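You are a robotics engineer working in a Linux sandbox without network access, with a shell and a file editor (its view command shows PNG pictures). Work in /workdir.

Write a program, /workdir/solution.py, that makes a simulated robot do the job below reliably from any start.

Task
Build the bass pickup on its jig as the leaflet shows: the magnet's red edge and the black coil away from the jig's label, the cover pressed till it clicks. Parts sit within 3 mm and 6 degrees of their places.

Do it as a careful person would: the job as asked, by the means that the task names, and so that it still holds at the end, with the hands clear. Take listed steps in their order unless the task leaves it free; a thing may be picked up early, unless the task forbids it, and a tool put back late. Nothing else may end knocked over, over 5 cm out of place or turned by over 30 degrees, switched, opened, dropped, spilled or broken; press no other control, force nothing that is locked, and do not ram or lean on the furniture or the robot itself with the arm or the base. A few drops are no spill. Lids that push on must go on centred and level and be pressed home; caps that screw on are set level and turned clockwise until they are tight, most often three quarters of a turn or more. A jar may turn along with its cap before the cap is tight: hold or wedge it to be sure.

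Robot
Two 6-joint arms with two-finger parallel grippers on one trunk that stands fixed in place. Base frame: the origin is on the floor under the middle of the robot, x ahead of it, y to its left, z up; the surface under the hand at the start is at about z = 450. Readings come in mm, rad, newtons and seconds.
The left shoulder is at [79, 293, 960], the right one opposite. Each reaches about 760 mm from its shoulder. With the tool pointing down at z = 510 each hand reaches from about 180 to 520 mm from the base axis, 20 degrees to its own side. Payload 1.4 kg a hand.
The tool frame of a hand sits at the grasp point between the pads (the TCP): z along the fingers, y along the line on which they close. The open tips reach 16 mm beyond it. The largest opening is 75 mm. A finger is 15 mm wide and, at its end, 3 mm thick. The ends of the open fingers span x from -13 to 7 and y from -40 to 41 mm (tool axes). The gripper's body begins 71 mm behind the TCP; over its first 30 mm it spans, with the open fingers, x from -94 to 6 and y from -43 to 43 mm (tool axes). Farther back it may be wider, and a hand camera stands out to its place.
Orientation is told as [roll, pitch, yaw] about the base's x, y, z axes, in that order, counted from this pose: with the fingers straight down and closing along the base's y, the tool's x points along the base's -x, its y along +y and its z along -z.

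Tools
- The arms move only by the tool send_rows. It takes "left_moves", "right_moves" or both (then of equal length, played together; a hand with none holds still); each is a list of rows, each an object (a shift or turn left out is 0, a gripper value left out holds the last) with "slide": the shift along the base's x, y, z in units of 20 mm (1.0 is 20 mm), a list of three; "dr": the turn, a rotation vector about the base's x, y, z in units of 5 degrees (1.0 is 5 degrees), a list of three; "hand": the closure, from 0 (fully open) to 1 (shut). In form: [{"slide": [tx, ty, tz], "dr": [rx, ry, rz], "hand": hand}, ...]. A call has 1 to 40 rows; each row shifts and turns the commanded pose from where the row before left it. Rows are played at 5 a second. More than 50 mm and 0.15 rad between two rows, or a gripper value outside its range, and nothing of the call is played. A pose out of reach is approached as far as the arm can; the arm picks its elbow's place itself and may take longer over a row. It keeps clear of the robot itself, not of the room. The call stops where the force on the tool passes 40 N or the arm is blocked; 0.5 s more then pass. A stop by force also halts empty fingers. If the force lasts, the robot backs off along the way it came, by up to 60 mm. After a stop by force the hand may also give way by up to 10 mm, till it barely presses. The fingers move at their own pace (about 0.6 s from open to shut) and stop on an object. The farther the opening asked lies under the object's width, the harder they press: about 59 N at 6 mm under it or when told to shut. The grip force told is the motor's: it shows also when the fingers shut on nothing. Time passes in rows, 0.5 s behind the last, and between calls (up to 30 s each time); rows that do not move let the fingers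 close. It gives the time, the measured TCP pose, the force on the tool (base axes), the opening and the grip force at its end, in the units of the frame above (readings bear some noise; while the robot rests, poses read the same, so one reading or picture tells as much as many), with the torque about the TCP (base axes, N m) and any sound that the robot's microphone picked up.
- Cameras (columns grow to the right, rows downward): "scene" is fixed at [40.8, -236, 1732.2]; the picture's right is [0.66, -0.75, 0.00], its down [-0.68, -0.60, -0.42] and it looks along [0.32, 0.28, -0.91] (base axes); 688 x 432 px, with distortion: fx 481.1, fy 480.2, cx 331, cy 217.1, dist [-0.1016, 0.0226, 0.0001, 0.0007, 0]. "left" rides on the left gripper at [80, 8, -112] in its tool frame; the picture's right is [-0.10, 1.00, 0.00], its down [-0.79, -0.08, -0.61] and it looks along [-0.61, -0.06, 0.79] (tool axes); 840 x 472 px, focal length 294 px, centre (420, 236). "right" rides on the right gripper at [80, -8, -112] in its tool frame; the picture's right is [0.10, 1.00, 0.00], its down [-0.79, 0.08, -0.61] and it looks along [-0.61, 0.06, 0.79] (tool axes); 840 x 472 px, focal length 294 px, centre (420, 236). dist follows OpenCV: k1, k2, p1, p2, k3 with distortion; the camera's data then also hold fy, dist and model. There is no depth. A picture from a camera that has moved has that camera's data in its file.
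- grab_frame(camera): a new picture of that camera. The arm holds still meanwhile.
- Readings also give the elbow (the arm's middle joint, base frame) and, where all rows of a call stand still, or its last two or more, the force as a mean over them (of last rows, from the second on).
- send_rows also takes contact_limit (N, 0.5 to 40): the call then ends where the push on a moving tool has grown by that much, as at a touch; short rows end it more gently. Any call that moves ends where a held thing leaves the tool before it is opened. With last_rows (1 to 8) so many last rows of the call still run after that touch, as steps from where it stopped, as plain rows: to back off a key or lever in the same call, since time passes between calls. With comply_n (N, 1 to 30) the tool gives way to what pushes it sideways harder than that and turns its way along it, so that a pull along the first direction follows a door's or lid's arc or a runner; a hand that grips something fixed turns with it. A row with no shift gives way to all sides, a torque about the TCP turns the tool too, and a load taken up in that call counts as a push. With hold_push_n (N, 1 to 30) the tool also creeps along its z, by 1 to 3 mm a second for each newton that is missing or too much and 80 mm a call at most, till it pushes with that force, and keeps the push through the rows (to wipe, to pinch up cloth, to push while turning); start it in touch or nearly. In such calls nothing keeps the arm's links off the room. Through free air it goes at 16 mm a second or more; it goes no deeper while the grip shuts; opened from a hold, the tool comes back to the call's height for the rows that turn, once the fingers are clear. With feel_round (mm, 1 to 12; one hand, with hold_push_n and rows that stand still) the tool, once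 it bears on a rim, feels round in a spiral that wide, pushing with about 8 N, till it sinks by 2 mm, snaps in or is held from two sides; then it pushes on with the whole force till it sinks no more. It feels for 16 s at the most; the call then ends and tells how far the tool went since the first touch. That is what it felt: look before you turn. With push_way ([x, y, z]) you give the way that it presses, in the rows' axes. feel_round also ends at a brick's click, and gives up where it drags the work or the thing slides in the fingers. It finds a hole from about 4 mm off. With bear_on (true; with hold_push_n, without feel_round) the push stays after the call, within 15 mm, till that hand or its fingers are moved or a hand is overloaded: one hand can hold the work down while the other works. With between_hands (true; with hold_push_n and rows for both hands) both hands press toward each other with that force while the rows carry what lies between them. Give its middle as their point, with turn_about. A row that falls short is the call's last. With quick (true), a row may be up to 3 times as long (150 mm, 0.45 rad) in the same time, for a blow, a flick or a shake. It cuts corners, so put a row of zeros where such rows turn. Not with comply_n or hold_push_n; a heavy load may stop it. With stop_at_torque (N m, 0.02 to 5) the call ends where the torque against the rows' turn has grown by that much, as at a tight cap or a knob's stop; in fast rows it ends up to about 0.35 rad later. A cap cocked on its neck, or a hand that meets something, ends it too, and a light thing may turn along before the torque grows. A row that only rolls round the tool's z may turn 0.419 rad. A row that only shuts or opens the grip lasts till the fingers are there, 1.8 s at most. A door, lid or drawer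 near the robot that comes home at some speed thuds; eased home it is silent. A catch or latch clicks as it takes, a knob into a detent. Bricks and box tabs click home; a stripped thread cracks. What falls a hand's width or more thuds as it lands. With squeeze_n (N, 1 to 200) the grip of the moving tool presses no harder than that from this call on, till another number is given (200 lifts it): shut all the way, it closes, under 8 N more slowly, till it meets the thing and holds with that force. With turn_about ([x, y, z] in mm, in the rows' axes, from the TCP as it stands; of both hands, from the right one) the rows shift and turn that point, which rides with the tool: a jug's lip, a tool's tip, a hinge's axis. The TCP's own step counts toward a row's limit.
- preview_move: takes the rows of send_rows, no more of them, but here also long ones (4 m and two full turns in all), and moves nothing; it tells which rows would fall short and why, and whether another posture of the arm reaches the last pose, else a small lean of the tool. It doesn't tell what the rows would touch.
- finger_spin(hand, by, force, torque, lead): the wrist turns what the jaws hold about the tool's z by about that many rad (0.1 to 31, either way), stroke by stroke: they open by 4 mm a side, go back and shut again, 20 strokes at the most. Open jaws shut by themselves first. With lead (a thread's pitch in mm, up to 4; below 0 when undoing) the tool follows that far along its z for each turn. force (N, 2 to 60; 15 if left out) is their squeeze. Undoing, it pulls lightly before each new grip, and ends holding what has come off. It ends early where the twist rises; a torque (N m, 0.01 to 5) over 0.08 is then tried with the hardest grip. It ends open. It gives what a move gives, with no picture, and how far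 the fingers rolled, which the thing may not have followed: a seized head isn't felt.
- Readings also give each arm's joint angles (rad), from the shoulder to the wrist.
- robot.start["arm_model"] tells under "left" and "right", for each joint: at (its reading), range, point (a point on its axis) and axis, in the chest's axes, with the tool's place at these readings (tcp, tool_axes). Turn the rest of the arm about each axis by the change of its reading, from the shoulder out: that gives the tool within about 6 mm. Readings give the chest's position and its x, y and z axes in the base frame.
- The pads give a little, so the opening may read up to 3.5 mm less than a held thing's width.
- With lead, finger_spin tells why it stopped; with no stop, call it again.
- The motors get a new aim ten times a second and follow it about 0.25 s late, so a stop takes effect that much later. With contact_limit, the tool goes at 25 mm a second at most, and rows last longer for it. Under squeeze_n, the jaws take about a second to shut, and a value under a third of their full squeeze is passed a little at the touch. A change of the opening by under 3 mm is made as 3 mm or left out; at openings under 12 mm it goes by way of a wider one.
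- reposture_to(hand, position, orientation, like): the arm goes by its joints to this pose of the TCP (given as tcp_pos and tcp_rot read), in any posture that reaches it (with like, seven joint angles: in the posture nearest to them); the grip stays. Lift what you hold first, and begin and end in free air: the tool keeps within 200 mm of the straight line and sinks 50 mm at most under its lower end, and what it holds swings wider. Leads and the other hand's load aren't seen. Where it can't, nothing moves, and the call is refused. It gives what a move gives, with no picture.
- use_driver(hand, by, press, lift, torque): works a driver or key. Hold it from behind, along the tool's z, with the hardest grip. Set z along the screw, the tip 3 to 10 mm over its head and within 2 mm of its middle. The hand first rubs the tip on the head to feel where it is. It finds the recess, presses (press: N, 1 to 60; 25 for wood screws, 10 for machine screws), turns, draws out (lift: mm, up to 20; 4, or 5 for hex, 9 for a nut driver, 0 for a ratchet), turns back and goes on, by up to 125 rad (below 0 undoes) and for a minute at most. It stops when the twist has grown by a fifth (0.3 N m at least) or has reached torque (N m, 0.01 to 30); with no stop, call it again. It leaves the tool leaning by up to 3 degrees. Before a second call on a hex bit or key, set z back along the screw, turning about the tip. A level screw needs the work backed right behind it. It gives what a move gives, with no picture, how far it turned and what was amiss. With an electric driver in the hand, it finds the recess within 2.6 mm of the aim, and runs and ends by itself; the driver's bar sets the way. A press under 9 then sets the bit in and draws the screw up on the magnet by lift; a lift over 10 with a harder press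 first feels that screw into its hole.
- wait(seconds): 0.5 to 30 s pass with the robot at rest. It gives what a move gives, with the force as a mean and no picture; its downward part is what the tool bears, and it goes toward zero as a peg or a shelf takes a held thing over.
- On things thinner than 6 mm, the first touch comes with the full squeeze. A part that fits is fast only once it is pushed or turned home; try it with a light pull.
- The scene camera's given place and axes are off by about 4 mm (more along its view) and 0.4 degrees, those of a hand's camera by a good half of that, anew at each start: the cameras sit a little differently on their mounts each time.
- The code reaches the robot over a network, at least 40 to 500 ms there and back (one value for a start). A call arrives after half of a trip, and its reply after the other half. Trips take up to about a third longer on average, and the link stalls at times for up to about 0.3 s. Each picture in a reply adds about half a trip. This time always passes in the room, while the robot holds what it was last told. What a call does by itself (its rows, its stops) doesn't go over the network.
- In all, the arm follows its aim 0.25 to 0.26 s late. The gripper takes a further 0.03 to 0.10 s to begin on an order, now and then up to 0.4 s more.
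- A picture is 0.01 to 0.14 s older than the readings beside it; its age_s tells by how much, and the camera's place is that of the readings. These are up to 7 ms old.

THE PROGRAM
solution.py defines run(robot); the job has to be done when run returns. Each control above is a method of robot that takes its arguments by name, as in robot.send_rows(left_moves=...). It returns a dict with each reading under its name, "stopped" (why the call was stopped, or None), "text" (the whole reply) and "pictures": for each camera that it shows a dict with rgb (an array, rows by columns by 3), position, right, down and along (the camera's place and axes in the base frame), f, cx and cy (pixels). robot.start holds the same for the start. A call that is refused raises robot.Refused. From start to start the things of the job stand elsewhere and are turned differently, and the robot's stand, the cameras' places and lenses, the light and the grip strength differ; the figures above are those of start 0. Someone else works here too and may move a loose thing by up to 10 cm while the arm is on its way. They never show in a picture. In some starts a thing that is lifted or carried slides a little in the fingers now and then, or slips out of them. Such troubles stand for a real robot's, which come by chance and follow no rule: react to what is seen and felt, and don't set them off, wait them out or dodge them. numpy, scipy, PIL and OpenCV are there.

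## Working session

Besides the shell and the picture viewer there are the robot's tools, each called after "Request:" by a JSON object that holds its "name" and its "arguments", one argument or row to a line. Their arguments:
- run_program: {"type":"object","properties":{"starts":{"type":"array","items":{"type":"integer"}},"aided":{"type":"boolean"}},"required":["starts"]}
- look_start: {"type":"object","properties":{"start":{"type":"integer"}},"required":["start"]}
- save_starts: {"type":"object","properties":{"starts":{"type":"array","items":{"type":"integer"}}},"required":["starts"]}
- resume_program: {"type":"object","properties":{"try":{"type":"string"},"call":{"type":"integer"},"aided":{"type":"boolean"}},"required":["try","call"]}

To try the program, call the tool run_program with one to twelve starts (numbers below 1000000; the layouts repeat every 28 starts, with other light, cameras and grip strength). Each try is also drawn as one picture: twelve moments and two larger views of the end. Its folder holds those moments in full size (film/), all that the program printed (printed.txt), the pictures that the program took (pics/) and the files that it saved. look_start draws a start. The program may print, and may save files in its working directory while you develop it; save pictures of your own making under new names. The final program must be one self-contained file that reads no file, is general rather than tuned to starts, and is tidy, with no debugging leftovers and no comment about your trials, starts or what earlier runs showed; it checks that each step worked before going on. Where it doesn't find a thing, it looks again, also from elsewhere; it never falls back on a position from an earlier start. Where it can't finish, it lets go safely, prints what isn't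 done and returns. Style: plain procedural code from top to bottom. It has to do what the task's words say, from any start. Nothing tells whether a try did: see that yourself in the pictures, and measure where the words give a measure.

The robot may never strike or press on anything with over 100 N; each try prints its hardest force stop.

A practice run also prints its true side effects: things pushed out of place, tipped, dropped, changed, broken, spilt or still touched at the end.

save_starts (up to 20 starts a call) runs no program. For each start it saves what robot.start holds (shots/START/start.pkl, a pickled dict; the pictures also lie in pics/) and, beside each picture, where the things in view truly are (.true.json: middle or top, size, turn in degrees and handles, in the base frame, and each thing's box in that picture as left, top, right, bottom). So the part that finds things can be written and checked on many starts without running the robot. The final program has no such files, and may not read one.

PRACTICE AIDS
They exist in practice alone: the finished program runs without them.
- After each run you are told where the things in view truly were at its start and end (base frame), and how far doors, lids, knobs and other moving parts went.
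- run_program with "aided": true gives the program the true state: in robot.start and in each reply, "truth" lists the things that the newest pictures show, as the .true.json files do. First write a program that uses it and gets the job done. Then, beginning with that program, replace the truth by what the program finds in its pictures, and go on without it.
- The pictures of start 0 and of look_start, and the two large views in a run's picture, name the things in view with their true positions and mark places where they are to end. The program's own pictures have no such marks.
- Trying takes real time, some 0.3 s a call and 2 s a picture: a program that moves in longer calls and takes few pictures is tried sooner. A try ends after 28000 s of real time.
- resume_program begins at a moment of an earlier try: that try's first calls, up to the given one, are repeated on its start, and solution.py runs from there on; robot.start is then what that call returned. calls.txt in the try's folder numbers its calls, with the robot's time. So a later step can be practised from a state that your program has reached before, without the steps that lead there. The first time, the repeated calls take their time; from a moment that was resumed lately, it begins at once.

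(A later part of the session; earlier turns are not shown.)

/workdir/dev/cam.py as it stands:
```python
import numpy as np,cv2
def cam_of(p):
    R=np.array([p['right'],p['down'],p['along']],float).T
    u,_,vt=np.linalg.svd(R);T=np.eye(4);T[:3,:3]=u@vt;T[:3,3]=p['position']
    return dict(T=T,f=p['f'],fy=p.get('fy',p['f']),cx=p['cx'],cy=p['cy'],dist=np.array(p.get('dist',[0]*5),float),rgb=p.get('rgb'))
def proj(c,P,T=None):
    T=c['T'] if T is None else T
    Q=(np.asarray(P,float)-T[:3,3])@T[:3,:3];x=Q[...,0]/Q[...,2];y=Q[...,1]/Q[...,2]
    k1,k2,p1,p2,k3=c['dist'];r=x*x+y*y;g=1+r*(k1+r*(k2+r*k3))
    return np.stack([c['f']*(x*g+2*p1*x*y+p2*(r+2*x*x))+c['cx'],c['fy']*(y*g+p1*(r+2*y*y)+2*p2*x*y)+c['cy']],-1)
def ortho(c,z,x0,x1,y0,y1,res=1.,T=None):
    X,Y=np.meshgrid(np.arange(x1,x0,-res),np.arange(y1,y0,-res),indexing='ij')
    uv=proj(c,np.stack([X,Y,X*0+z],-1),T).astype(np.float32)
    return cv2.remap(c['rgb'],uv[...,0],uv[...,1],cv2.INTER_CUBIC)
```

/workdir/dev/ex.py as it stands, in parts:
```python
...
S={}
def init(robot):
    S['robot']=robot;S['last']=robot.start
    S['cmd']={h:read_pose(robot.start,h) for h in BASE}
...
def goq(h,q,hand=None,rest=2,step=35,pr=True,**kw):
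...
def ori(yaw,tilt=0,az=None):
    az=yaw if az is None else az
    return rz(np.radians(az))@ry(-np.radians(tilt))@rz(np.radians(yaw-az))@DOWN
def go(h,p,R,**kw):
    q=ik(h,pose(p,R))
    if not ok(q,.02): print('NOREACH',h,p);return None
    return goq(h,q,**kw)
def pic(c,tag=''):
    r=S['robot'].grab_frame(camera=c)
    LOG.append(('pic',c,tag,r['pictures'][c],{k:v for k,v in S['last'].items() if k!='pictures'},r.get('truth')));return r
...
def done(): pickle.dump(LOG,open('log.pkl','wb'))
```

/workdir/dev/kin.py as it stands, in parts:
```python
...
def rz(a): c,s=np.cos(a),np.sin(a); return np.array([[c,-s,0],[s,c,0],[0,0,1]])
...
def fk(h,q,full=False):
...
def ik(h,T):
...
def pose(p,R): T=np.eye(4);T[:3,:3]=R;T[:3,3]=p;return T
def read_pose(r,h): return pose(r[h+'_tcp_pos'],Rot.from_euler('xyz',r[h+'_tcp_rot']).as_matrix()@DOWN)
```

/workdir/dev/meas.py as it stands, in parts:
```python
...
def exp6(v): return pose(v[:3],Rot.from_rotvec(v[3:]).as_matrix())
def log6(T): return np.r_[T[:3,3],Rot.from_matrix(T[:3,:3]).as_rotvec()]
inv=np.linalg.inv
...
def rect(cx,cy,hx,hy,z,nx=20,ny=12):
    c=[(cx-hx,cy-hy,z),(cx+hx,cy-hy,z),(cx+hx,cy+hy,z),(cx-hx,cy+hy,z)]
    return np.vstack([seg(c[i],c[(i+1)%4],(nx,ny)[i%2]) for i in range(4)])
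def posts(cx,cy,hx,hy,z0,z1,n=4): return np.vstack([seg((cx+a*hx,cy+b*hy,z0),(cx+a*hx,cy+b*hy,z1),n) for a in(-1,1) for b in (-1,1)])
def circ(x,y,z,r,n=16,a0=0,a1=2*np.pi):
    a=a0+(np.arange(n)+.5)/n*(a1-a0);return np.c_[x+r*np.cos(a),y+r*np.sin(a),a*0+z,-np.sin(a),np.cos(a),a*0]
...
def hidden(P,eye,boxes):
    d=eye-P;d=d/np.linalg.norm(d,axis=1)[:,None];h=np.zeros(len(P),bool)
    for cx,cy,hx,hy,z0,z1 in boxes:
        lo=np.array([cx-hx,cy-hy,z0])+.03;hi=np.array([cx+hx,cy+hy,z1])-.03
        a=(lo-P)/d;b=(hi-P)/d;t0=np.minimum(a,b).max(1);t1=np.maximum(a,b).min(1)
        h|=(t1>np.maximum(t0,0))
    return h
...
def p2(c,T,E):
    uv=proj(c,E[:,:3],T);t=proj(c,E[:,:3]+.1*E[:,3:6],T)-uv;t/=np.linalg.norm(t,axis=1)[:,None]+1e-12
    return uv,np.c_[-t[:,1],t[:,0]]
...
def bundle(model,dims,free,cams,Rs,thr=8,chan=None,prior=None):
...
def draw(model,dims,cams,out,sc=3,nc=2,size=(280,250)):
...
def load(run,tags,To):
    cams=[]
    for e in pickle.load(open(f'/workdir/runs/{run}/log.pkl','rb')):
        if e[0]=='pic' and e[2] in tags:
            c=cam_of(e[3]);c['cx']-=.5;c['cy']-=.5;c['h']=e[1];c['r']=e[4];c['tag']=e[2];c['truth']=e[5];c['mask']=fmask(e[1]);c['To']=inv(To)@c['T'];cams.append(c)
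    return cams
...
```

View /workdir/tmp/a.png

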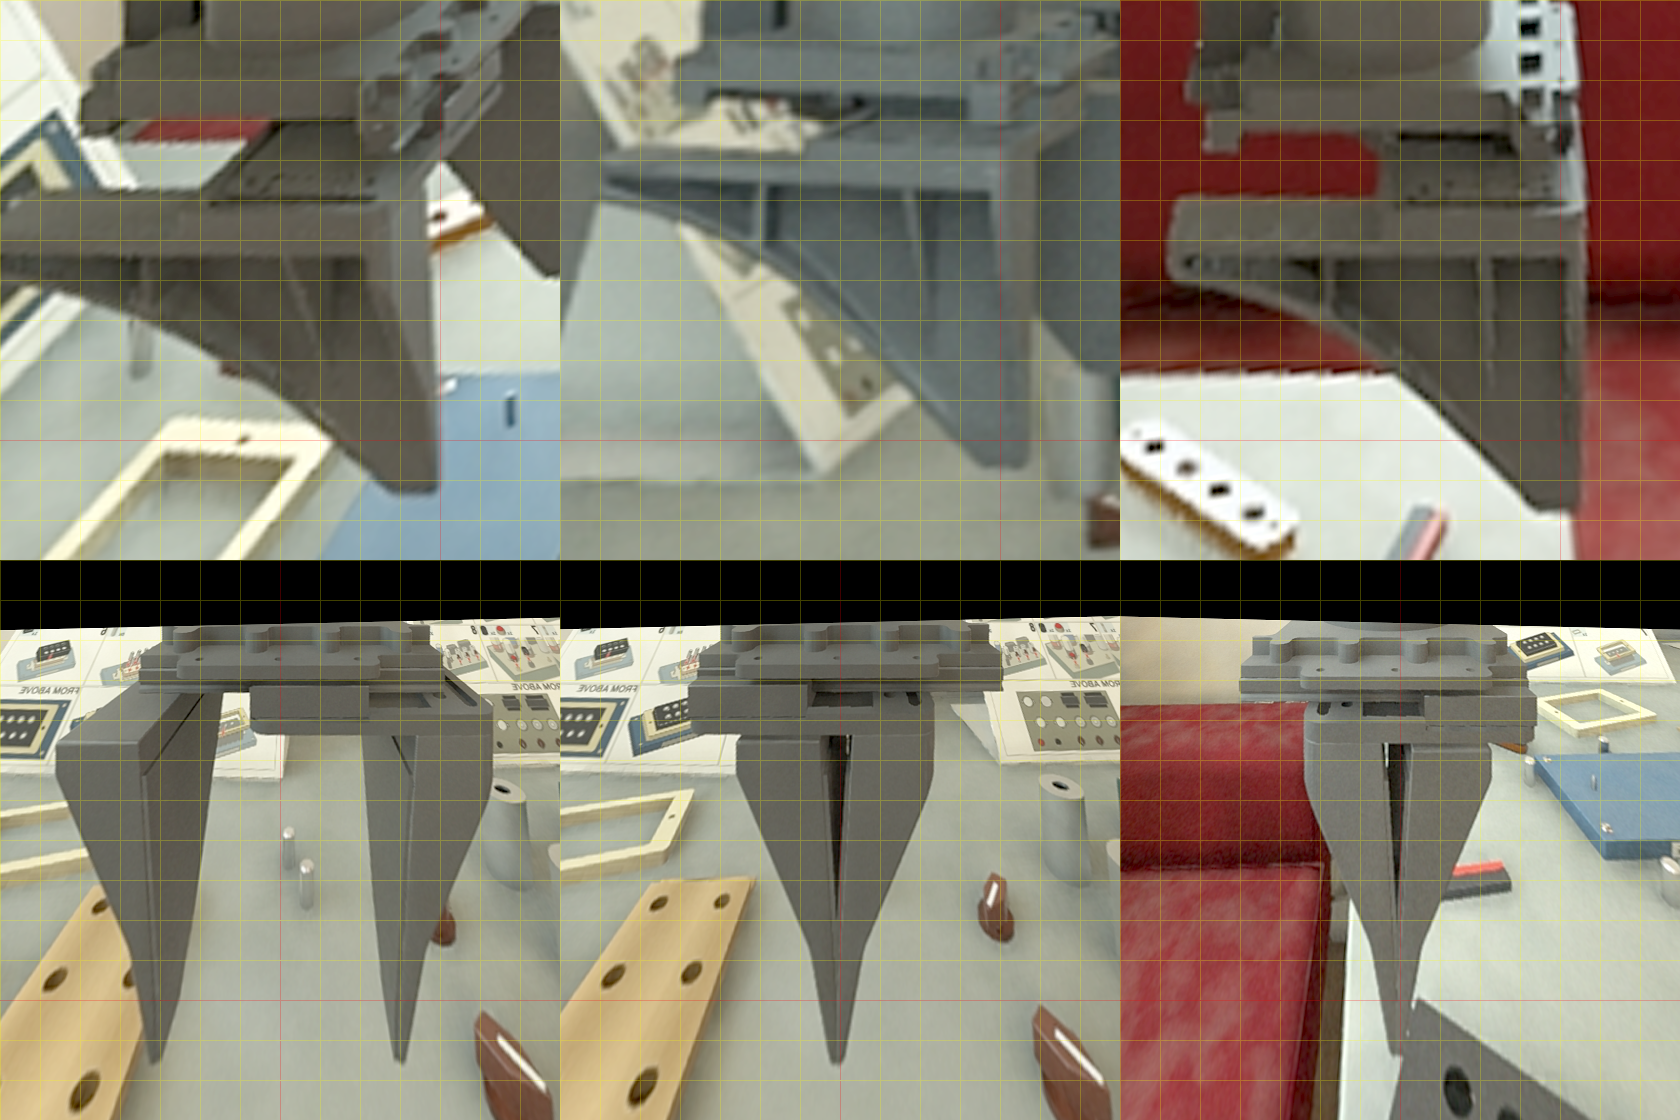

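```bash
cd /workdir
cat > dev/vis0.py <<'E'
from meas import *
RNG=np.random.default_rng(0)
def edge_maps(c,s):
    M=c.setdefault('maps',{})
    if 0 not in M:
        a=cv2.GaussianBlur(np.log(c['rgb'].astype(np.float32)+25),(0,0),.8)
        gx=cv2.Sobel(a,-1,1,0,scale=.125);gy=cv2.Sobel(a,-1,0,1,scale=.125)
        xx,yy,xy=(gx*gx).sum(2),(gy*gy).sum(2),(gx*gy).sum(2)
        m=np.hypot(xx-yy,2*xy)**.5;th=.5*np.arctan2(2*xy,xx-yy)
        v,u=np.indices(m.shape,dtype=np.float32);cs,sn=np.cos(th),np.sin(th)
        k=(m>=cv2.remap(m,u+cs,v+sn,1))&(m>=cv2.remap(m,u-cs,v-sn,1))&(c['mask']==0)
        st=k*m*m/(m*m+.025**2)
        M[0]=np.stack([st*np.clip(1.3-abs((th/np.pi*8-b+4)%8-4),0,.8)/.8 for b in range(8)],-1).astype(np.float32)
    if s not in M: M[s]=np.minimum(cv2.GaussianBlur(M[0],(0,0),s)*(2.5*s),1)
    return M[s]
def jac(c,To,E):
    R=To[:3,:3];Q=(E[:,:3]-To[:3,3])@R;uv,n=p2(c,To,E)
    g=(np.c_[n,-(n*Q[:,:2]).sum(1)/Q[:,2]]*(c['f']/Q[:,2:]))@R.T
    return uv,n,np.c_[g,np.cross(E[:,:3],g)]
def coarse(c,model,d,sig,levels=(6,3,1.5),N=3000):
    To=c['To'];E,B=model(d,To[:3,3]);E=E[~hidden(E[:,:3],To[:3,3],B)];E=E[::len(E)//160+1]
    uv,n,J=jac(c,To,E);X=RNG.normal(size=(N,6))*sig;H,W=c['mask'].shape
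    for s in np.repeat(levels,3):
        R=To[:3,:3].T@Rot.from_rotvec(X[:,3:]).as_matrix();t=(X[:,:3]-To[:3,3])@To[:3,:3]
        Q=E[:,:3]@R.transpose(0,2,1)+t[:,None];D=E[:,3:]@R.transpose(0,2,1)
        x,y=Q[...,0]/Q[...,2],Q[...,1]/Q[...,2]
        b=np.round(np.arctan2(D[...,0]-x*D[...,2],y*D[...,2]-D[...,1])/np.pi*8).astype(int)%8
        u=np.clip(x*c['f']+c['cx']+.5,0,W-1).astype(int);v=np.clip(y*c['f']+c['cy']+.5,0,H-1).astype(int)
        sc=edge_maps(c,s)[v,u,b].mean(1)-.002*((X/sig)**2).sum(1)
        top=X[np.argsort(-sc)[:50]]
        L=np.linalg.cholesky(inv(J.T@J/len(J)/s**2*4+np.diag(6/np.array(sig)**2)))
        X=np.vstack([top,np.repeat(top,16,0)+RNG.normal(size=(800,6))@L.T])
    c['To']=inv(exp6(top[0]))@To
    return sc.max()
E
cat > tmp/t.py <<'E'
import sys;sys.path.insert(0,'dev')
from vis0 import *
import time
To=pose([480,78,755],rz(np.pi/2))
cams=load('005_start2',('jig','step'),To)+load('006_start2',('jig',),To)
d=dict(hx=85,hy=45,h=15,sx=76.5,sy=36.5,sz=1,sr=3.3,px=57.6,pr=1.9,fine=1)
for c in cams:
    t=time.time();s=coarse(c,jig,d,np.array([12,12,8,.05,.05,.05]));t=time.time()-t
    bundle(jig,d,[],[c],[2.5,1.5,1.5]);c['s']=s;del c['maps']
    print('#',c['h'],round(s,2),round(t,2),log6(inv(c['To']@inv(c['T'])@To))*[1,1,1,57,57,57])
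good=[c for c in cams if c['s']>.7]
d=bundle(jig,d,['hy','h','sx','sy','sz','sr','px','pr'],good[:4]+good[-20::3],[1.5,1.5])
pickle.dump([{k:v for k,v in c.items() if k not in('rgb','mask','obs')} for c in cams],open('tmp/jc.pkl','wb'))
E
python3 tmp/t.py | grep -v '{}' | awk 'NR<9 || NR>34'
```

```text
# left 0.66 0.97 [-23.67   4.74   7.82  -2.21   2.09  -2.18]
# left 0.58 0.53 [-18.69   4.77   7.73  -1.66   1.3   -1.45]
# left 0.75 0.31 [-19.79   7.52   5.99  -2.5    0.96  -1.58]
# left 0.59 0.84 [-20.02   7.02  11.28  -3.55   1.27  -1.92]
# left 0.77 0.33 [-21.38   1.49   6.97  -1.66   1.59  -2.12]
# left 0.69 0.31 [-23.14   3.83   8.15  -2.5    1.86  -2.06]
# left 0.65 0.3 [-21.69   3.46   7.38  -2.33   1.98  -1.86]
# left 0.75 0.3 [-19.92   3.5    6.94  -2.04   1.93  -1.85]
# right 0.72 0.3 [-2.86  6.77  3.01 -0.22 -1.96 -0.07]
# right 0.77 0.3 [-5.29  7.98  4.57 -0.15 -1.97  0.2 ]
# right 0.64 0.31 [-6.97  6.47  5.3  -0.88 -1.39  0.12]
# right 0.73 0.55 [-1.89  6.35  7.67 -0.42 -2.14  0.42]
# right 0.72 0.31 [-7.4   1.92  3.99 -0.77 -1.56 -0.18]
# right 0.78 0.3 [-4.7   5.4   8.51 -0.59 -1.78  0.3 ]
# right 0.78 0.35 [-5.93  5.67  7.22 -0.74 -1.77 -0.09]
# right 0.8 0.31 [-5.35  9.26  3.11 -0.21 -1.69  0.08]
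# right 0.73 0.89 [-5.95  5.91  7.2  -0.73 -2.06  0.32]
# right 0.66 0.33 [-3.34  8.81  4.18 -0.21 -2.23  0.08]
# left 0.62 0.3 [-31.25   1.88  10.38  -2.33   1.67  -1.8 ]
# left 0.58 0.3 [-27.63   1.1   12.08  -1.5    2.03  -1.52]
# left 0.53 0.3 [-28.18   5.92   8.92  -1.22   2.07  -1.72]
# left 0.58 0.56 [-26.74   6.93   8.83  -2.7    0.94  -1.82]
# left 0.76 0.33 [-24.52  -0.38   5.85  -2.98   1.89  -1.92]
# left 0.76 0.29 [-27.86   7.6   11.47  -2.38   1.91  -1.91]
# left 0.77 0.29 [-18.01   3.04   3.77  -1.39   0.63  -2.31]
# left 0.54 0.3 [-32.46   8.33   7.81  -2.13   1.09  -1.72]
# left 0.6 0.85 [-27.15   9.76   5.98  -1.65   1.2   -2.02]
# left 0.79 0.3 [-17.38   5.5    8.17  -2.64   0.42  -1.83]
# left 0.76 0.29 [-16.03  -1.45   4.31  -2.67   0.91  -1.81]
# left 0.7 0.29 [-22.66   1.37   4.06  -3.96   2.04  -1.73]
# left 0.76 0.31 [-18.05   2.65   7.95  -3.18   1.14  -1.62]
# left 0.68 0.84 [-32.06  -0.1   16.79  -3.26   2.53  -2.14]
med res 0.19 {'hy': 44.9, 'h': 15.16, 'sx': 76.76, 'sy': 36.24, 'sz': 1.06, 'sr': 3.48, 'px': 57.56, 'pr': 1.94}
```

```bash
cd /workdir; cat > tmp/t2.py <<'E'
import sys;sys.path.insert(0,'dev')
from meas import *
cams=pickle.load(open('tmp/jc.pkl','rb'))
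cmd={}
for run in('005_start2','006_start2'):
    last={}
    for e in pickle.load(open(f'runs/{run}/log.pkl','rb')):
        if e[0]=='move': last[e[1]]=e[2]
        elif e[2] in('jig','step'): cmd[len(cmd)]=last[e[1]]
def grav(h,q):
    T,pt,ax=fk(h,q,True)
    ms=[(1.4,(pt[1]+pt[2])/2,1),(1.,(pt[2]+pt[3])/2,2),(.45,pt[4],3),(.8,(T@[-35,0,-100,1])[:3],5)]
    return np.array([sum(np.cross(p-pt[j],[0,0,-9.81*m])@ax[j] for m,p,k in ms if k>=j)/1000 for j in range(6)])
for i,c in enumerate(cams):
    h=c['h'];c['q']=ik(h,read_pose(c['r'],h));c['mount']=inv(read_pose(c['r'],h))@c['T'];c['g']=grav(h,c['q']);c['play']=c['q']-cmd[i]
band=np.radians([.35,1.5,1.05,1.3,1,.9])
def run(use,show=False):
    def f(x,raw=False):
        J=pose([480+x[0],78+x[1],755],rz(np.pi/2+x[2]));r=[]
        for c in cams:
            p=x[3+(c['h']=='right')*36:][:36].reshape(6,6)*use[:,None]
            q=c['q']+p[0]+p[1]*c['g']/[1,6,4,1,.5,.2]+p[2]*np.tanh(c['g']/.05)+p[3]*c['play']/band+p[5]*(c['q']-[0,.9,1,1,1.57,0])
            T=fk(c['h'],q)@c['mount']@exp6(p[4]*[100,100,100,.2,.2,.2])
            r.append(log6(c['To']@inv(T)@J)*[1,1,1,57.3,57.3,57.3])
        r=np.array(r)
        return r if raw else np.r_[(r*[1,1,1,4,4,4]).ravel(),x[3:]/.025]
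    s=least_squares(f,np.zeros(75),loss='soft_l1');r=f(s.x,True)
    print(use,'rms',np.sqrt((r**2).mean(0)),'med',np.median(abs(r),0))
    if show:
        print(s.x[:3]);print(np.degrees(s.x[3:].reshape(12,6)))
        print(r[show])
    return r
for u in([1,0,0,0,1,0],[1,1,0,0,1,0],[1,1,1,0,1,0],[1,1,0,1,1,0],[1,1,1,0,1,1]): run(np.array(u))
run(np.array([1,1,1,1,1,1]),slice(0,34,2))
E
python3 tmp/t2.py
```

```text
[1 0 0 0 1 0] rms [1.36 1.14 1.38 0.42 0.26 0.22] med [1.05 0.63 0.61 0.16 0.17 0.15]
[1 1 0 0 1 0] rms [1.32 1.08 1.28 0.39 0.25 0.23] med [0.97 0.57 0.64 0.14 0.17 0.15]
[1 1 1 0 1 0] rms [1.24 1.05 1.24 0.4  0.24 0.22] med [0.88 0.58 0.65 0.16 0.14 0.13]
[1 1 0 1 1 0] rms [0.57 0.68 1.06 0.39 0.24 0.18] med [0.31 0.25 0.45 0.16 0.14 0.06]
[1 1 1 0 1 1] rms [1.26 0.88 1.05 0.39 0.25 0.22] med [0.76 0.48 0.66 0.14 0.14 0.14]
[1 1 1 1 1 1] rms [0.51 0.54 0.84 0.39 0.24 0.16] med [0.3  0.23 0.4  0.15 0.13 0.06]
[-11.12 -13.86   0.  ]
[[ 0.55  1.05 -0.45  2.59  0.2  -1.39]
 [-0.   -0.52 -0.49  1.47 -1.15  0.05]
 [-0.    1.05 -0.45 -0.11  0.11  0.22]
 [ 0.18  0.08  0.01  0.09  0.17  0.11]
 [-0.82  0.57  2.94  1.59  0.17  0.1 ]
 [-0.29  1.02  0.58  0.56 -0.26 -0.03]
 [ 0.08 -0.09  0.26  1.22  0.72 -0.38]
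 [ 0.    0.38 -0.56  0.34 -0.26  0.07]
 [ 0.   -0.09  0.26  0.02  0.06  0.29]
 [ 0.14 -0.02 -0.09  0.08  0.15  0.13]
 [ 0.7  -0.4  -0.46 -0.43  0.03 -0.27]
 [-0.06 -0.09  0.24  0.44  0.04  0.26]]
[[ 0.78 -0.2   0.14  0.05 -0.25  0.06]
 [ 0.14  0.34  1.11 -0.01  0.01 -0.03]
 [-0.99 -0.01 -0.4  -0.63  0.23  0.22]
 [-0.11  0.38  0.82 -0.   -0.23 -0.04]
 [ 0.38  0.03  0.66 -0.15 -0.2   0.06]
 [ 0.13  0.05 -0.07 -0.36  0.05  0.07]
 [ 0.23  0.13 -0.65  0.24  0.02 -0.04]
 [-0.24 -0.14 -0.41  0.19  0.12 -0.02]
 [ 0.03 -0.04  0.38 -0.16 -0.12  0.04]
 [-0.14  0.18 -0.45  0.23  0.    0.01]
 [ 0.05  0.39 -0.41  0.01  0.03 -0.03]
 [ 0.09 -0.01 -0.13  0.   -0.08  0.05]
 [-0.22  0.15 -0.35 -0.18  0.12  0.01]
 [-0.07  0.13 -0.29  0.11  0.03 -0.01]
 [-0.38  0.02 -0.3   0.19  0.01 -0.08]
 [ 0.02 -0.13  1.58 -0.12 -0.4   0.2 ]
 [-0.59  0.11 -0.24 -0.33 -0.04 -0.18]]
```

```bash
cd /workdir
cat > tmp/main.py <<'E'
def run(robot):
    init(robot)
    for h,p,yaw in (('right',[420,-30,830],90),('left',[420,30,830],-90)):
        q=ik(h,pose(p,ori(yaw,10)));goq(h,q)
        band=np.radians([.35,1.5,1.05,1.3,1,.9])
        goq(h,q+1.6*band);goq(h,q+1.6*band,rest=5)
        for k in range(30): goq(h,q+1.6*band+np.radians(.06*(k+1)),rest=1)
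        q=q+1.6*band+np.radians(1.8)-1.5*band
        for k in range(45): goq(h,q-np.radians(.06*k),rest=1)
        for k in range(6): goq(h,q-np.radians(.06*44),rest=8)
        go(h,[300,350*np.sign(p[1]),950],ori(0))
    done()
E
cat dev/kin.py dev/ex.py tmp/main.py | sed 's/pr=True/pr=False/' > solution.py
cat > tmp/t3.py <<'E'
import sys;sys.path.insert(0,'dev')
from vis0 import *
def rr(hx,hy,r,z,nx=24,ny=6):
    E=[seg((-hx+r,s*hy,z),(hx-r,s*hy,z),nx) for s in(-1,1)]+[seg((s*hx,-hy+r,z),(s*hx,hy-r,z),ny) for s in(-1,1)]
    E+=[circ(a*(hx-r),b*(hy-r),z,r,3,k*np.pi/2,(k+1)*np.pi/2) for k,(a,b) in enumerate(((1,1),(-1,1),(-1,-1),(1,-1)))]
    return np.vstack(E)
def coil(d,eye):
    E=[rr(d['hx'],d['hy'],d['r'],z) for z in(d['h'],d['h']-d['t'],d['t'],0)]+[circ(k*d['p'],0,d['h'],d['R']) for k in(-1.5,-.5,.5,1.5)]+[circ(k*d['px'],0,d['h'],d['pr'],10) for k in(-1,1)]
    return np.vstack(E),[(0,0,d['hx']-a,d['hy']-b,z,z+d['t']) for a,b in((0,5),(5,0),(1.8,1.8)) for z in(0,d['h']-d['t'])]+[(0,0,d['hx']-4,d['hy']-1.5,0,d['h'])]
def plate(d,eye):
    t=d['t'];E=[rect(0,0,d['hx'],d['hy'],t,24,12),rect(0,0,d['hx'],d['hy'],0,24,12)];B=[(0,0,d['hx'],d['hy'],0,t)]
    for s in(-1,1):
        b=(s*(d['ex']+d['hx'])/2,0,(d['ex']-d['hx'])/2,d['ey']);E+=[rect(*b,d['et'],5,8),circ(s*d['px'],0,d['et'],d['pr'],12)];B+=[b+(0,d['et'])]
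        b=(0,s*d['ry'],d['rx'],d['rw']);E+=[rect(*b,d['rh'],24,3),rect(*b,t,24,3),posts(*b,t,d['rh'],3)];B+=[b+(t,d['rh'])]
        E+=[sil(s*d['qx'],k*d['qy'],t+1,16,d['qr'],eye,6) for k in(-1,1)]
    return np.vstack(E),B
def ring(d,eye):
    E=[rr(d['hx'],d['hy'],d['r'],z,24,14) for z in(0,d['h'])]+[rect(0,0,d['ix'],d['iy'],z) for z in(0,d['h'])]+[posts(0,0,d['ix'],d['iy'],0,d['h'])]+[circ(s*d['px'],0,d['h'],d['pr'],12) for s in(-1,1)]
    return np.vstack(E),[(s*(d['hx']+d['ix'])/2,0,(d['hx']-d['ix'])/2,d['hy'],0,d['h']) for s in(-1,1)]+[(0,s*(d['hy']+d['iy'])/2,d['hx'],(d['hy']-d['iy'])/2,0,d['h']) for s in(-1,1)]
def cover(d,eye):
    E=[rr(d['hx'],d['hy'],d['r'],z,24,14) for z in(0,d['h'])]+[circ(k*d['p'],s*d['py'],d['h'],d['R']) for k in(-1.5,-.5,.5,1.5) for s in(-1,1)]
    return np.vstack(E),[(0,0,d['hx'],d['hy'],0,d['h'])]
def magnet(d,eye):
    return np.vstack([rect(0,0,d['hx'],d['hy'],z,24,6) for z in(0,d['h'])]+[posts(0,0,d['hx'],d['hy'],0,d['h']),seg((-d['hx'],d['m'],d['h']),(d['hx'],d['m'],d['h']),24)]),[(0,0,d['hx'],d['hy'],0,d['h'])]
M={'cream':(coil,'006',(505,-129,14),dict(hx=45,hy=11.5,r=6,h=12,t=1.5,p=18,R=5.2,px=39,pr=2.3)),
'plate':(plate,'005',(325,243,46),dict(ex=64,hx=50,hy=28,t=2.5,et=2.5,ey=13,px=57.5,pr=2.5,ry=21,rx=45,rw=2.7,rh=10.5,qx=39,qy=12,qr=1.9)),
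'ring':(ring,'006',(616,116,77),dict(hx=66,hy=37,r=3,h=11,ix=51,iy=29,px=57.5,pr=2.5)),
'cover':(cover,'006',(327,-43,121),dict(hx=50,hy=28,r=2,h=23,p=18,py=12,R=5.5)),
'magnet':(magnet,'006',(414,-133,-96),dict(hx=36,hy=6.5,h=8,m=1.5))}
if __name__=='__main__':
  show=[]
  for nm in sys.argv[1:]:
    f,run,(x,y,a),d=M[nm]
    cams=load(run+'_start2',(nm,),pose([x,y,740],rz(np.radians(a))))
    for c in cams: c['s']=coarse(c,f,d,np.array([12,12,8,.04,.04,.05]),N=6000)
    print(nm,[round(float(c['s']),2) for c in cams]);m=max(c['s'] for c in cams);cams=[c for c in cams if c['s']>.7*m]
    d=bundle(f,d,list(d)[1:],cams,[2.5,2,1.5,1.2,1.2])
    draw(f,d,cams[:2] if len(sys.argv)>2 else cams[:6],f'tmp/d_{nm}.png',3,2,(270,210))
    pickle.dump((d,cams),open(f'tmp/fit_{nm}.pkl','wb'))
E
python3 tmp/t3.py cream plate ring cover magnet
```

```text
cream [0.74, 0.67, 0.71, 0.8, 0.6]
med res 0.141 {'hy': 11.62, 'r': 6.58, 'h': 11.43, 't': 0.07, 'p': 18.9, 'R': 4.66, 'px': 39.78, 'pr': 1.95}
plate [0.7, 0.73, 0.71, 0.71, 0.66, 0.66, 0.71, 0.71]
med res 0.178 {'hx': 49.98, 'hy': 27.66, 't': 2.61, 'et': 2.6, 'ey': 13.02, 'px': 56.95, 'pr': 2.32, 'ry': 20.95, 'rx': 43.81, 'rw': 2.96, 'rh': 10.39, 'qx': 39.9, 'qy': 12.03, 'qr': 1.95}
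ring [0.83, 0.82, 0.83]
med res 0.075 {'hy': 37.0, 'r': 4.34, 'h': 10.86, 'ix': 50.46, 'iy': 28.48, 'px': 56.87, 'pr': 2.56}
cover [0.7, 0.64, 0.14, 0.13, 0.17]
med res 0.138 {'hy': 27.97, 'r': 2.13, 'h': 22.96, 'p': 19.03, 'py': 11.92, 'R': 5.44}
magnet [0.9, 0.9, 0.9, 0.78, 0.88]
med res 0.101 {'hy': 6.57, 'h': 7.03, 'm': 2.03}
```

Request:
{"name": "run_program", "arguments": {
  "starts": [6]
}}

```text
start 6: the program ran to its end; ended at 228 s after 170 calls; force stops 0; side effects: none; picture: runs/007_start6/film.png
truly, at the start (base frame, mm): base plate middle [280.0, 78.0, 757.0], turned -63.0 degrees; bar magnet middle [282.0, -234.0, 744.0], turned -177.0 degrees; black coil middle [508.0, -232.0, 746.0], turned -149.0 degrees; cream coil middle [546.0, -95.0, 746.0], turned -175.0 degrees; pole piece middle [368.0, -132.0, 752.0], turned -139.0 degrees; pole piece middle [626.0, 119.0, 752.0], turned -89.0 degrees; pole piece middle [273.0, -18.0, 752.0], turned 115.0 degrees; pole piece middle [406.0, 258.0, 752.0], turned 6.0 degrees; pole piece middle [422.0, -170.0, 752.0], turned -127.0 degrees; pole piece middle [594.0, 200.0, 752.0], turned -49.0 degrees; pole piece middle [409.0, -126.0, 752.0], turned 17.0 degrees; pole piece middle [563.0, -139.0, 752.0], turned 11.0 degrees; mounting ring middle [570.0, 3.0, 745.0], turned 147.0 degrees; pickup cover middle [266.0, -105.0, 751.0], turned -95.0 degrees; pointer knob middle [362.0, 327.0, 749.0], turned -70.0 degrees; pointer knob middle [428.0, 327.0, 749.0], turned -125.0 degrees
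truly, at the end (base frame, mm): base plate middle [280.0, 78.0, 757.0], turned -63.0 degrees; bar magnet middle [282.0, -234.0, 744.0], turned -177.0 degrees; black coil middle [508.0, -232.0, 746.0], turned -149.0 degrees; cream coil middle [546.0, -95.0, 746.0], turned -175.0 degrees; pole piece middle [368.0, -132.0, 752.0], turned -139.0 degrees; pole piece middle [626.0, 119.0, 752.0], turned -89.0 degrees; pole piece middle [273.0, -18.0, 752.0], turned 115.0 degrees; pole piece middle [406.0, 258.0, 752.0], turned 6.0 degrees; pole piece middle [422.0, -170.0, 752.0], turned -127.0 degrees; pole piece middle [594.0, 200.0, 752.0], turned -49.0 degrees; pole piece middle [409.0, -126.0, 752.0], turned 17.0 degrees; pole piece middle [563.0, -139.0, 752.0], turned 11.0 degrees; mounting ring middle [570.0, 3.0, 745.0], turned 147.0 degrees; pickup cover middle [266.0, -105.0, 751.0], turned -95.0 degrees; valve shield middle [398.0, 400.0, 769.0], turned -90.0 degrees; fuse cap middle [333.0, 400.0, 753.0], turned -90.0 degrees
```

```bash
cd /workdir; python3 -c "import matplotlib" ; cat > tmp/t.py <<'E'
import sys;sys.path.insert(0,'dev')
from meas import *
L=pickle.load(open('runs/007_start6/log.pkl','rb'))
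im=np.full((900,1500,3),255,np.uint8)
for r,h in enumerate(('right','left')):
    M=[e for e in L if e[1]==h][1:-1]
    qc=np.degrees([e[2] for e in M]);qm=np.degrees([ik(h,read_pose(e[3],h)) for e in M])
    for j in range(6):
        x=lambda k:int(j*250+5+k*2.9);y=lambda v:int(r*450+380-(v-qm[0,j])*110)
        for g in np.arange(-.5,3,.5): cv2.line(im,(x(0),y(qm[0,j]+g)),(x(82),y(qm[0,j]+g)),(220,220,220))
        for k in range(len(M)): cv2.circle(im,(x(k),y(qm[k,j])),2,(200,0,0),-1);cv2.circle(im,(x(k),y(qc[k,j]-(qc[0,j]-qm[0,j]))),1,(0,0,200),-1)
    print(h,'fwd',(qm-qc)[5:32].mean(0),(qm-qc)[5:32].std(0),'\nback',(qm-qc)[58:76].mean(0),(qm-qc)[58:76].std(0))
cv2.imwrite('tmp/a.png',im)
E
python3 tmp/t.py
```

```text
right fwd [-0.54 -1.55 -0.34 -1.17 -0.98 -0.87] [0.06 0.11 0.2  0.16 0.25 0.08] 
back [0.48 1.96 0.54 1.13 1.21 0.75] [0.06 0.13 0.15 0.14 0.1  0.08]
left fwd [-0.27 -1.58 -0.18 -1.33 -0.91 -0.56] [0.09 0.11 0.13 0.16 0.1  0.13] 
back [0.5  2.05 0.39 1.27 0.76 0.67] [0.04 0.17 0.11 0.16 0.08 0.12]Traceback (most recent call last):
  File "<string>", line 1, in <module>
    import matplotlib
ModuleNotFoundError: No module named 'matplotlib'
```

View /workdir/tmp/a.png

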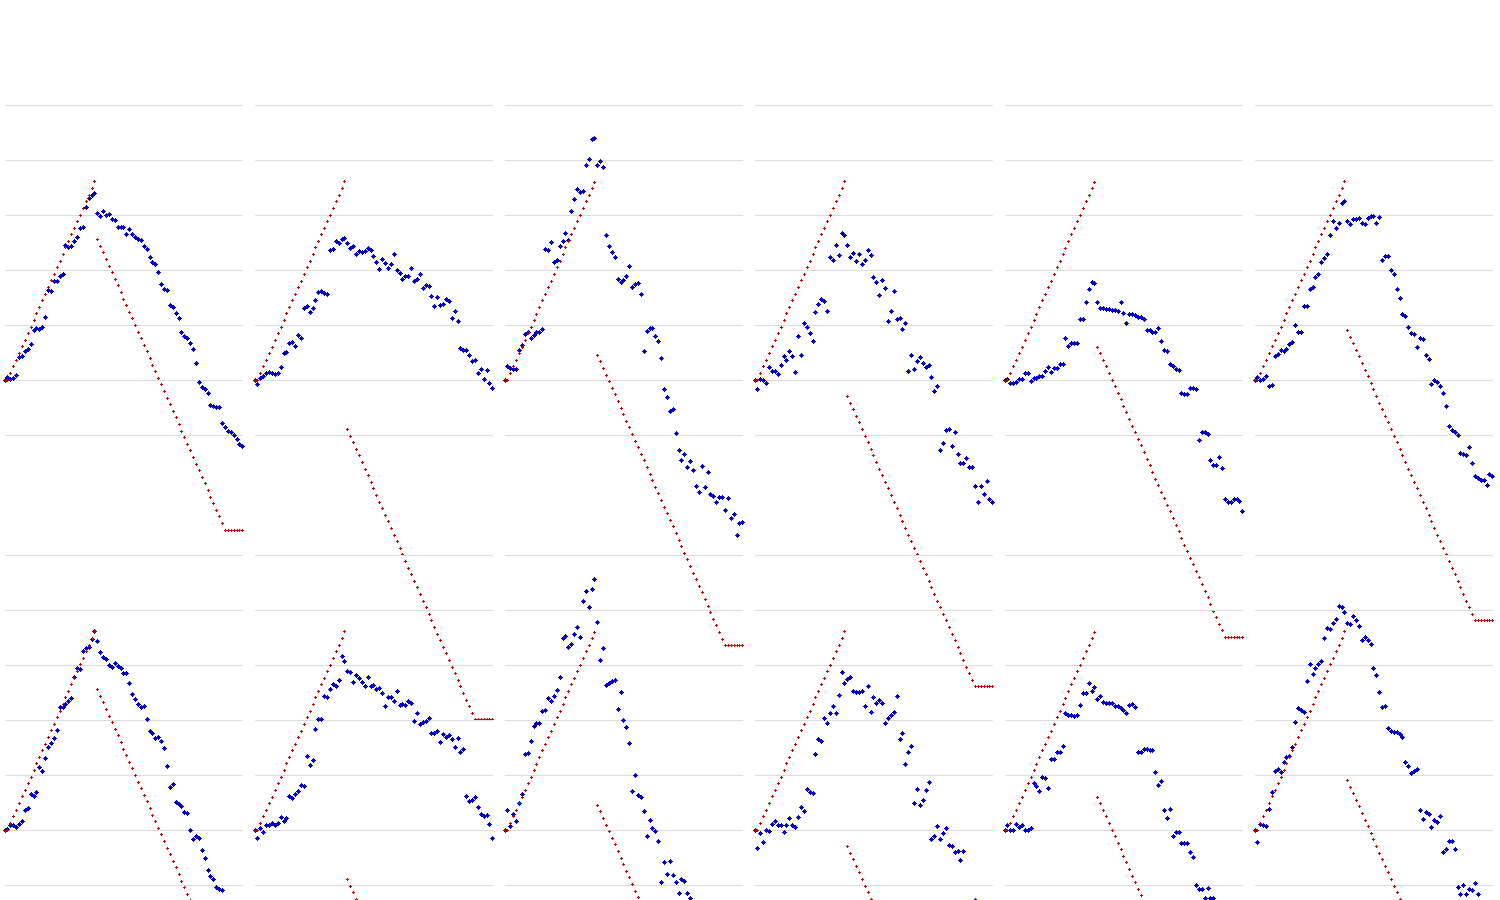

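```bash
cd /workdir
cat > tmp/main.py <<'E'
def run(robot):
    init(robot)
    rng=np.random.default_rng(0)
    band=np.radians([.4,1.7,.7,1.25,1,.8]);mid=np.radians([0,.25,.1,0,0,0])
    for h,p,yaw in (('right',[400,-90,825],90),):
        q=ik(h,pose(p,ori(yaw,15)));r=goq(h,q);pic(h,'jig')
        qm=ik(h,read_pose(r,h))
        for f in (0,.1,.2,.4,.6,.4,.2,.1,0,-.1,-.2,-.4,-.6,-.4,-.2,-.1,0,.1,.2,.6,-.6,.6,-.6):
            goq(h,qm-mid+f*band,rest=0)
        pic(h,'jig')
        for f in (.7,-.7):
            goq(h,qm-mid+f*band,rest=1);pic(h,'jig')
            for k in range(2): goq(h,qm-mid+f*band,rest=20)
            pic(h,'jig')
        for k in range(70):
            qm=ik(h,read_pose(S['last'],h))
            st=np.radians(rng.choice([.2,.4,.8,1.5],6))*np.where(abs(qm-q)>.02,np.sign(q-qm),rng.choice([-1,1],6))
            goq(h,qm+st-mid+np.sign(st)*band,rest=1)
            if k%4==0: pic(h,'jig')
    done()
E
cat dev/kin.py dev/ex.py tmp/main.py | sed 's/pr=True/pr=False/' > solution.py
```

```text
(no output)
```

Request:
{"name": "run_program", "arguments": {
  "starts": [6,18]
}}

```text
start 6: the program ran to its end; ended at 142 s after 124 calls; force stops 0; side effects: none; picture: runs/008_start6/film.png
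truly, at the start (base frame, mm): base plate middle [280.0, 78.0, 757.0], turned -63.0 degrees; bar magnet middle [282.0, -234.0, 744.0], turned -177.0 degrees; black coil middle [508.0, -232.0, 746.0], turned -149.0 degrees; cream coil middle [546.0, -95.0, 746.0], turned -175.0 degrees; pole piece middle [368.0, -132.0, 752.0], turned -139.0 degrees; pole piece middle [626.0, 119.0, 752.0], turned -89.0 degrees; pole piece middle [273.0, -18.0, 752.0], turned 115.0 degrees; pole piece middle [406.0, 258.0, 752.0], turned 6.0 degrees; pole piece middle [422.0, -170.0, 752.0], turned -127.0 degrees; pole piece middle [594.0, 200.0, 752.0], turned -49.0 degrees; pole piece middle [409.0, -126.0, 752.0], turned 17.0 degrees; pole piece middle [563.0, -139.0, 752.0], turned 11.0 degrees; mounting ring middle [570.0, 3.0, 745.0], turned 147.0 degrees; pickup cover middle [266.0, -105.0, 751.0], turned -95.0 degrees; pointer knob middle [362.0, 327.0, 749.0], turned -70.0 degrees; pointer knob middle [428.0, 327.0, 749.0], turned -125.0 degrees
truly, at the end (base frame, mm): base plate middle [280.0, 78.0, 757.0], turned -63.0 degrees; bar magnet middle [282.0, -234.0, 744.0], turned -177.0 degrees; black coil middle [508.0, -232.0, 746.0], turned -149.0 degrees; cream coil middle [546.0, -95.0, 746.0], turned -175.0 degrees; pole piece middle [368.0, -132.0, 752.0], turned -139.0 degrees; pole piece middle [626.0, 119.0, 752.0], turned -89.0 degrees; pole piece middle [273.0, -18.0, 752.0], turned 115.0 degrees; pole piece middle [406.0, 258.0, 752.0], turned 6.0 degrees; pole piece middle [422.0, -170.0, 752.0], turned -127.0 degrees; pole piece middle [594.0, 200.0, 752.0], turned -49.0 degrees; pole piece middle [409.0, -126.0, 752.0], turned 17.0 degrees; pole piece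 middle [563.0, -139.0, 752.0], turned 11.0 degrees; mounting ring middle [570.0, 3.0, 745.0], turned 147.0 degrees; pickup cover middle [266.0, -105.0, 751.0], turned -95.0 degrees; pointer knob middle [362.0, 327.0, 749.0], turned -70.0 degrees; pointer knob middle [428.0, 327.0, 749.0], turned -125.0 degrees

start 18: the program ran to its end; ended at 118 s after 124 calls; force stops 0; side effects: none; picture: runs/008_start18/film.png
truly, at the start (base frame, mm): base plate middle [339.0, 155.0, 749.0], turned 91.0 degrees; bar magnet middle [429.0, -294.0, 744.0], turned -145.0 degrees; black coil middle [552.0, -245.0, 746.0], turned 159.0 degrees; cream coil middle [349.0, -108.0, 746.0], turned 66.0 degrees; pole piece middle [609.0, -49.0, 752.0], turned -177.0 degrees; pole piece middle [280.0, -116.0, 752.0], turned 1.0 degrees; pole piece middle [582.0, -167.0, 752.0], turned 11.0 degrees; pole piece middle [567.0, 48.0, 752.0], turned -81.0 degrees; pole piece middle [630.0, -131.0, 752.0], turned -21.0 degrees; pole piece middle [426.0, -212.0, 752.0], turned -169.0 degrees; pole piece middle [458.0, -233.0, 752.0], turned 128.0 degrees; pole piece middle [442.0, -175.0, 752.0], turned -23.0 degrees; mounting ring middle [542.0, -77.0, 745.0], turned -91.0 degrees; pickup cover middle [285.0, -250.0, 751.0], turned -47.0 degrees; pointer knob middle [362.0, 277.0, 749.0], turned -70.0 degrees; pointer knob middle [428.0, 277.0, 749.0], turned -125.0 degrees
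truly, at the end (base frame, mm): base plate middle [339.0, 155.0, 749.0], turned 91.0 degrees; bar magnet middle [429.0, -294.0, 744.0], turned -145.0 degrees; black coil middle [552.0, -245.0, 746.0], turned 159.0 degrees; cream coil middle [349.0, -108.0, 746.0], turned 66.0 degrees; pole piece middle [609.0, -49.0, 752.0], turned -177.0 degrees; pole piece middle [280.0, -116.0, 752.0], turned 1.0 degrees; pole piece middle [582.0, -167.0, 752.0], turned 11.0 degrees; pole piece middle [567.0, 48.0, 752.0], turned -81.0 degrees; pole piece middle [630.0, -131.0, 752.0], turned -21.0 degrees; pole piece middle [426.0, -212.0, 752.0], turned -169.0 degrees; pole piece middle [458.0, -233.0, 752.0], turned 128.0 degrees; pole piece middle [442.0, -175.0, 752.0], turned -23.0 degrees; mounting ring middle [542.0, -77.0, 745.0], turned -91.0 degrees; pickup cover middle [285.0, -250.0, 751.0], turned -47.0 degrees; pointer knob middle [362.0, 277.0, 749.0], turned -70.0 degrees; pointer knob middle [428.0, 277.0, 749.0], turned -125.0 degrees
```

```bash
cd /workdir; cat > tmp/t.py <<'E'
import sys;sys.path.insert(0,'dev')
from vis0 import *
band=np.array([.4,1.7,.7,1.25,1,.8])
for run in ('008_start6','008_start18'):
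    L=pickle.load(open(f'runs/{run}/log.pkl','rb'))
    M=[e for e in L if e[0]=='move']
    qc=np.degrees([e[2] for e in M]);qm=np.degrees([ik('right',read_pose(e[3],'right')) for e in M])
    print(run,qc[0])
    for k in range(30):
        if run.endswith('6') or k>18: print(k,((qc[k]-qc[1])/band)[0].round(2),qm[k]-qm[0])
    e=(qm-qc)[30:];st=np.diff(qm,axis=0)[29:];dr=np.sign(qc[30:]-qm[29:-1]+[0,.25,.1,0,0,0])
    want=np.abs(qc[30:]-qm[29:-1]+[0,.25,.1,0,0,0])-band
    for s in(.2,.4,.8,1.5):
        m=abs(want-s)<.02
        print(s,'err',np.array([((st*dr-s)[m[:,j],j]).mean() for j in range(6)]),'sd',np.array([((st*dr-s)[m[:,j],j]).std() for j in range(6)]))
    print('asym',np.array([(st*dr-want)[dr[:,j]>0,j].mean()-(st*dr-want)[dr[:,j]<0,j].mean() for j in range(6)]))
E
python3 tmp/t.py
```

```text
008_start6 [ 31.64  32.77  97.28  41.96  77.27 -57.47]
0 1.29 [0. 0. 0. 0. 0. 0.]
1 0.0 [-0.15 -0.   -0.12  0.13 -0.01 -0.03]
2 0.1 [-0.01 -0.04 -0.05  0.06  0.16 -0.01]
3 0.2 [-0.   -0.05 -0.01  0.03  0.16 -0.  ]
4 0.4 [-0.02 -0.02 -0.02  0.06  0.12 -0.03]
5 0.6 [ 0.   -0.05  0.11  0.03  0.22 -0.02]
6 0.4 [-0.02 -0.03  0.08  0.12  0.16 -0.06]
7 0.2 [-0.01 -0.01  0.03  0.16  0.16 -0.05]
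8 0.1 [-0.02  0.   -0.01  0.19  0.16 -0.06]
9 0.0 [-0.14 -0.03  0.02  0.13  0.06 -0.05]
10 -0.1 [-0.05 -0.12  0.12  0.03  0.12 -0.05]
11 -0.2 [-0.08 -0.11  0.07  0.07  0.12 -0.08]
12 -0.4 [-0.16 -0.11  0.05  0.02  0.02 -0.03]
13 -0.6 [-0.24 -0.1  -0.03  0.11  0.01 -0.11]
14 -0.4 [-0.19 -0.11 -0.02  0.1   0.02 -0.06]
15 -0.2 [-0.18 -0.11  0.03  0.05  0.02 -0.05]
16 -0.1 [-0.03 -0.06 -0.03  0.11  0.12 -0.04]
17 0.0 [-0.19 -0.11  0.05  0.02  0.02 -0.07]
18 0.1 [-0.04 -0.08  0.02  0.08  0.12 -0.05]
19 0.2 [-0.04 -0.12  0.09  0.05  0.12 -0.04]
20 0.6 [ 0.03 -0.04  0.04  0.15  0.18 -0.12]
21 -0.6 [-0.24 -0.13 -0.06  0.17  0.01 -0.11]
22 0.6 [ 0.06 -0.08  0.11  0.01  0.18  0.04]
23 -0.6 [-0.23 -0.19  0.06  0.06  0.04 -0.1 ]
24 0.7 [ 0.04 -0.03  0.04  0.11  0.2   0.01]
25 0.7 [ 0.05 -0.01  0.13  0.08  0.22  0.  ]
26 0.7 [0.08 0.05 0.08 0.19 0.2  0.  ]
27 -0.7 [-0.17 -0.04 -0.02  0.15  0.01 -0.08]
28 -0.7 [-0.16 -0.12 -0.04  0.19 -0.03 -0.17]
29 -0.7 [-0.15 -0.17 -0.07  0.14 -0.01 -0.13]
0.2 err [ 0.06  0.08 -0.14  0.07  0.   -0.04] sd [0.15 0.22 0.16 0.21 0.09 0.1 ]
0.4 err [-0.08 -0.07 -0.33  0.07 -0.16 -0.02] sd [0.09 0.16 0.2  0.28 0.09 0.18]
0.8 err [-0.11  0.05 -0.21  0.08 -0.29 -0.21] sd [0.13 0.29 0.36 0.24 0.09 0.12]
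1.5 err [-0.01  0.09 -0.44  0.07 -0.28 -0.15] sd [0.14 0.21 0.39 0.22 0.14 0.14]
asym [ 0.05  0.12  0.19 -0.11  0.05 -0.04]
008_start18 [ 31.64  32.77  97.28  41.96  77.27 -57.47]
19 0.2 [ 0.01 -0.15  0.06 -0.05  0.22  0.04]
20 0.6 [-0.   -0.1   0.05  0.02  0.15 -0.05]
21 -0.6 [-0.17 -0.2   0.07 -0.11  0.02 -0.07]
22 0.6 [ 0.02 -0.17  0.15 -0.1   0.22 -0.01]
23 -0.6 [-0.14 -0.19  0.07 -0.11  0.02 -0.03]
24 0.7 [ 0.03 -0.06  0.05  0.21  0.22  0.05]
25 0.7 [ 0.07  0.04 -0.06  0.37  0.25  0.06]
26 0.7 [ 0.09  0.05 -0.03  0.33  0.26  0.08]
27 -0.7 [-0.17  0.01 -0.11  0.22  0.06 -0.02]
28 -0.7 [-0.24 -0.09 -0.19  0.29 -0.01 -0.07]
29 -0.7 [-0.23 -0.13 -0.24  0.22 -0.04 -0.03]
0.2 err [ 0.14  0.11 -0.1   0.22 -0.07 -0.03] sd [0.13 0.14 0.1  0.17 0.1  0.11]
0.4 err [ 0.09 -0.03 -0.25  0.17 -0.11 -0.14] sd [0.12 0.13 0.14 0.22 0.08 0.11]
0.8 err [ 0.12  0.04 -0.4   0.1  -0.16 -0.14] sd [0.17 0.21 0.3  0.23 0.1  0.21]
1.5 err [ 0.09  0.03 -0.31  0.05 -0.27 -0.23] sd [0.16 0.16 0.27 0.25 0.13 0.18]
asym [ 0.08  0.06  0.07  0.08 -0.06  0.07]
```

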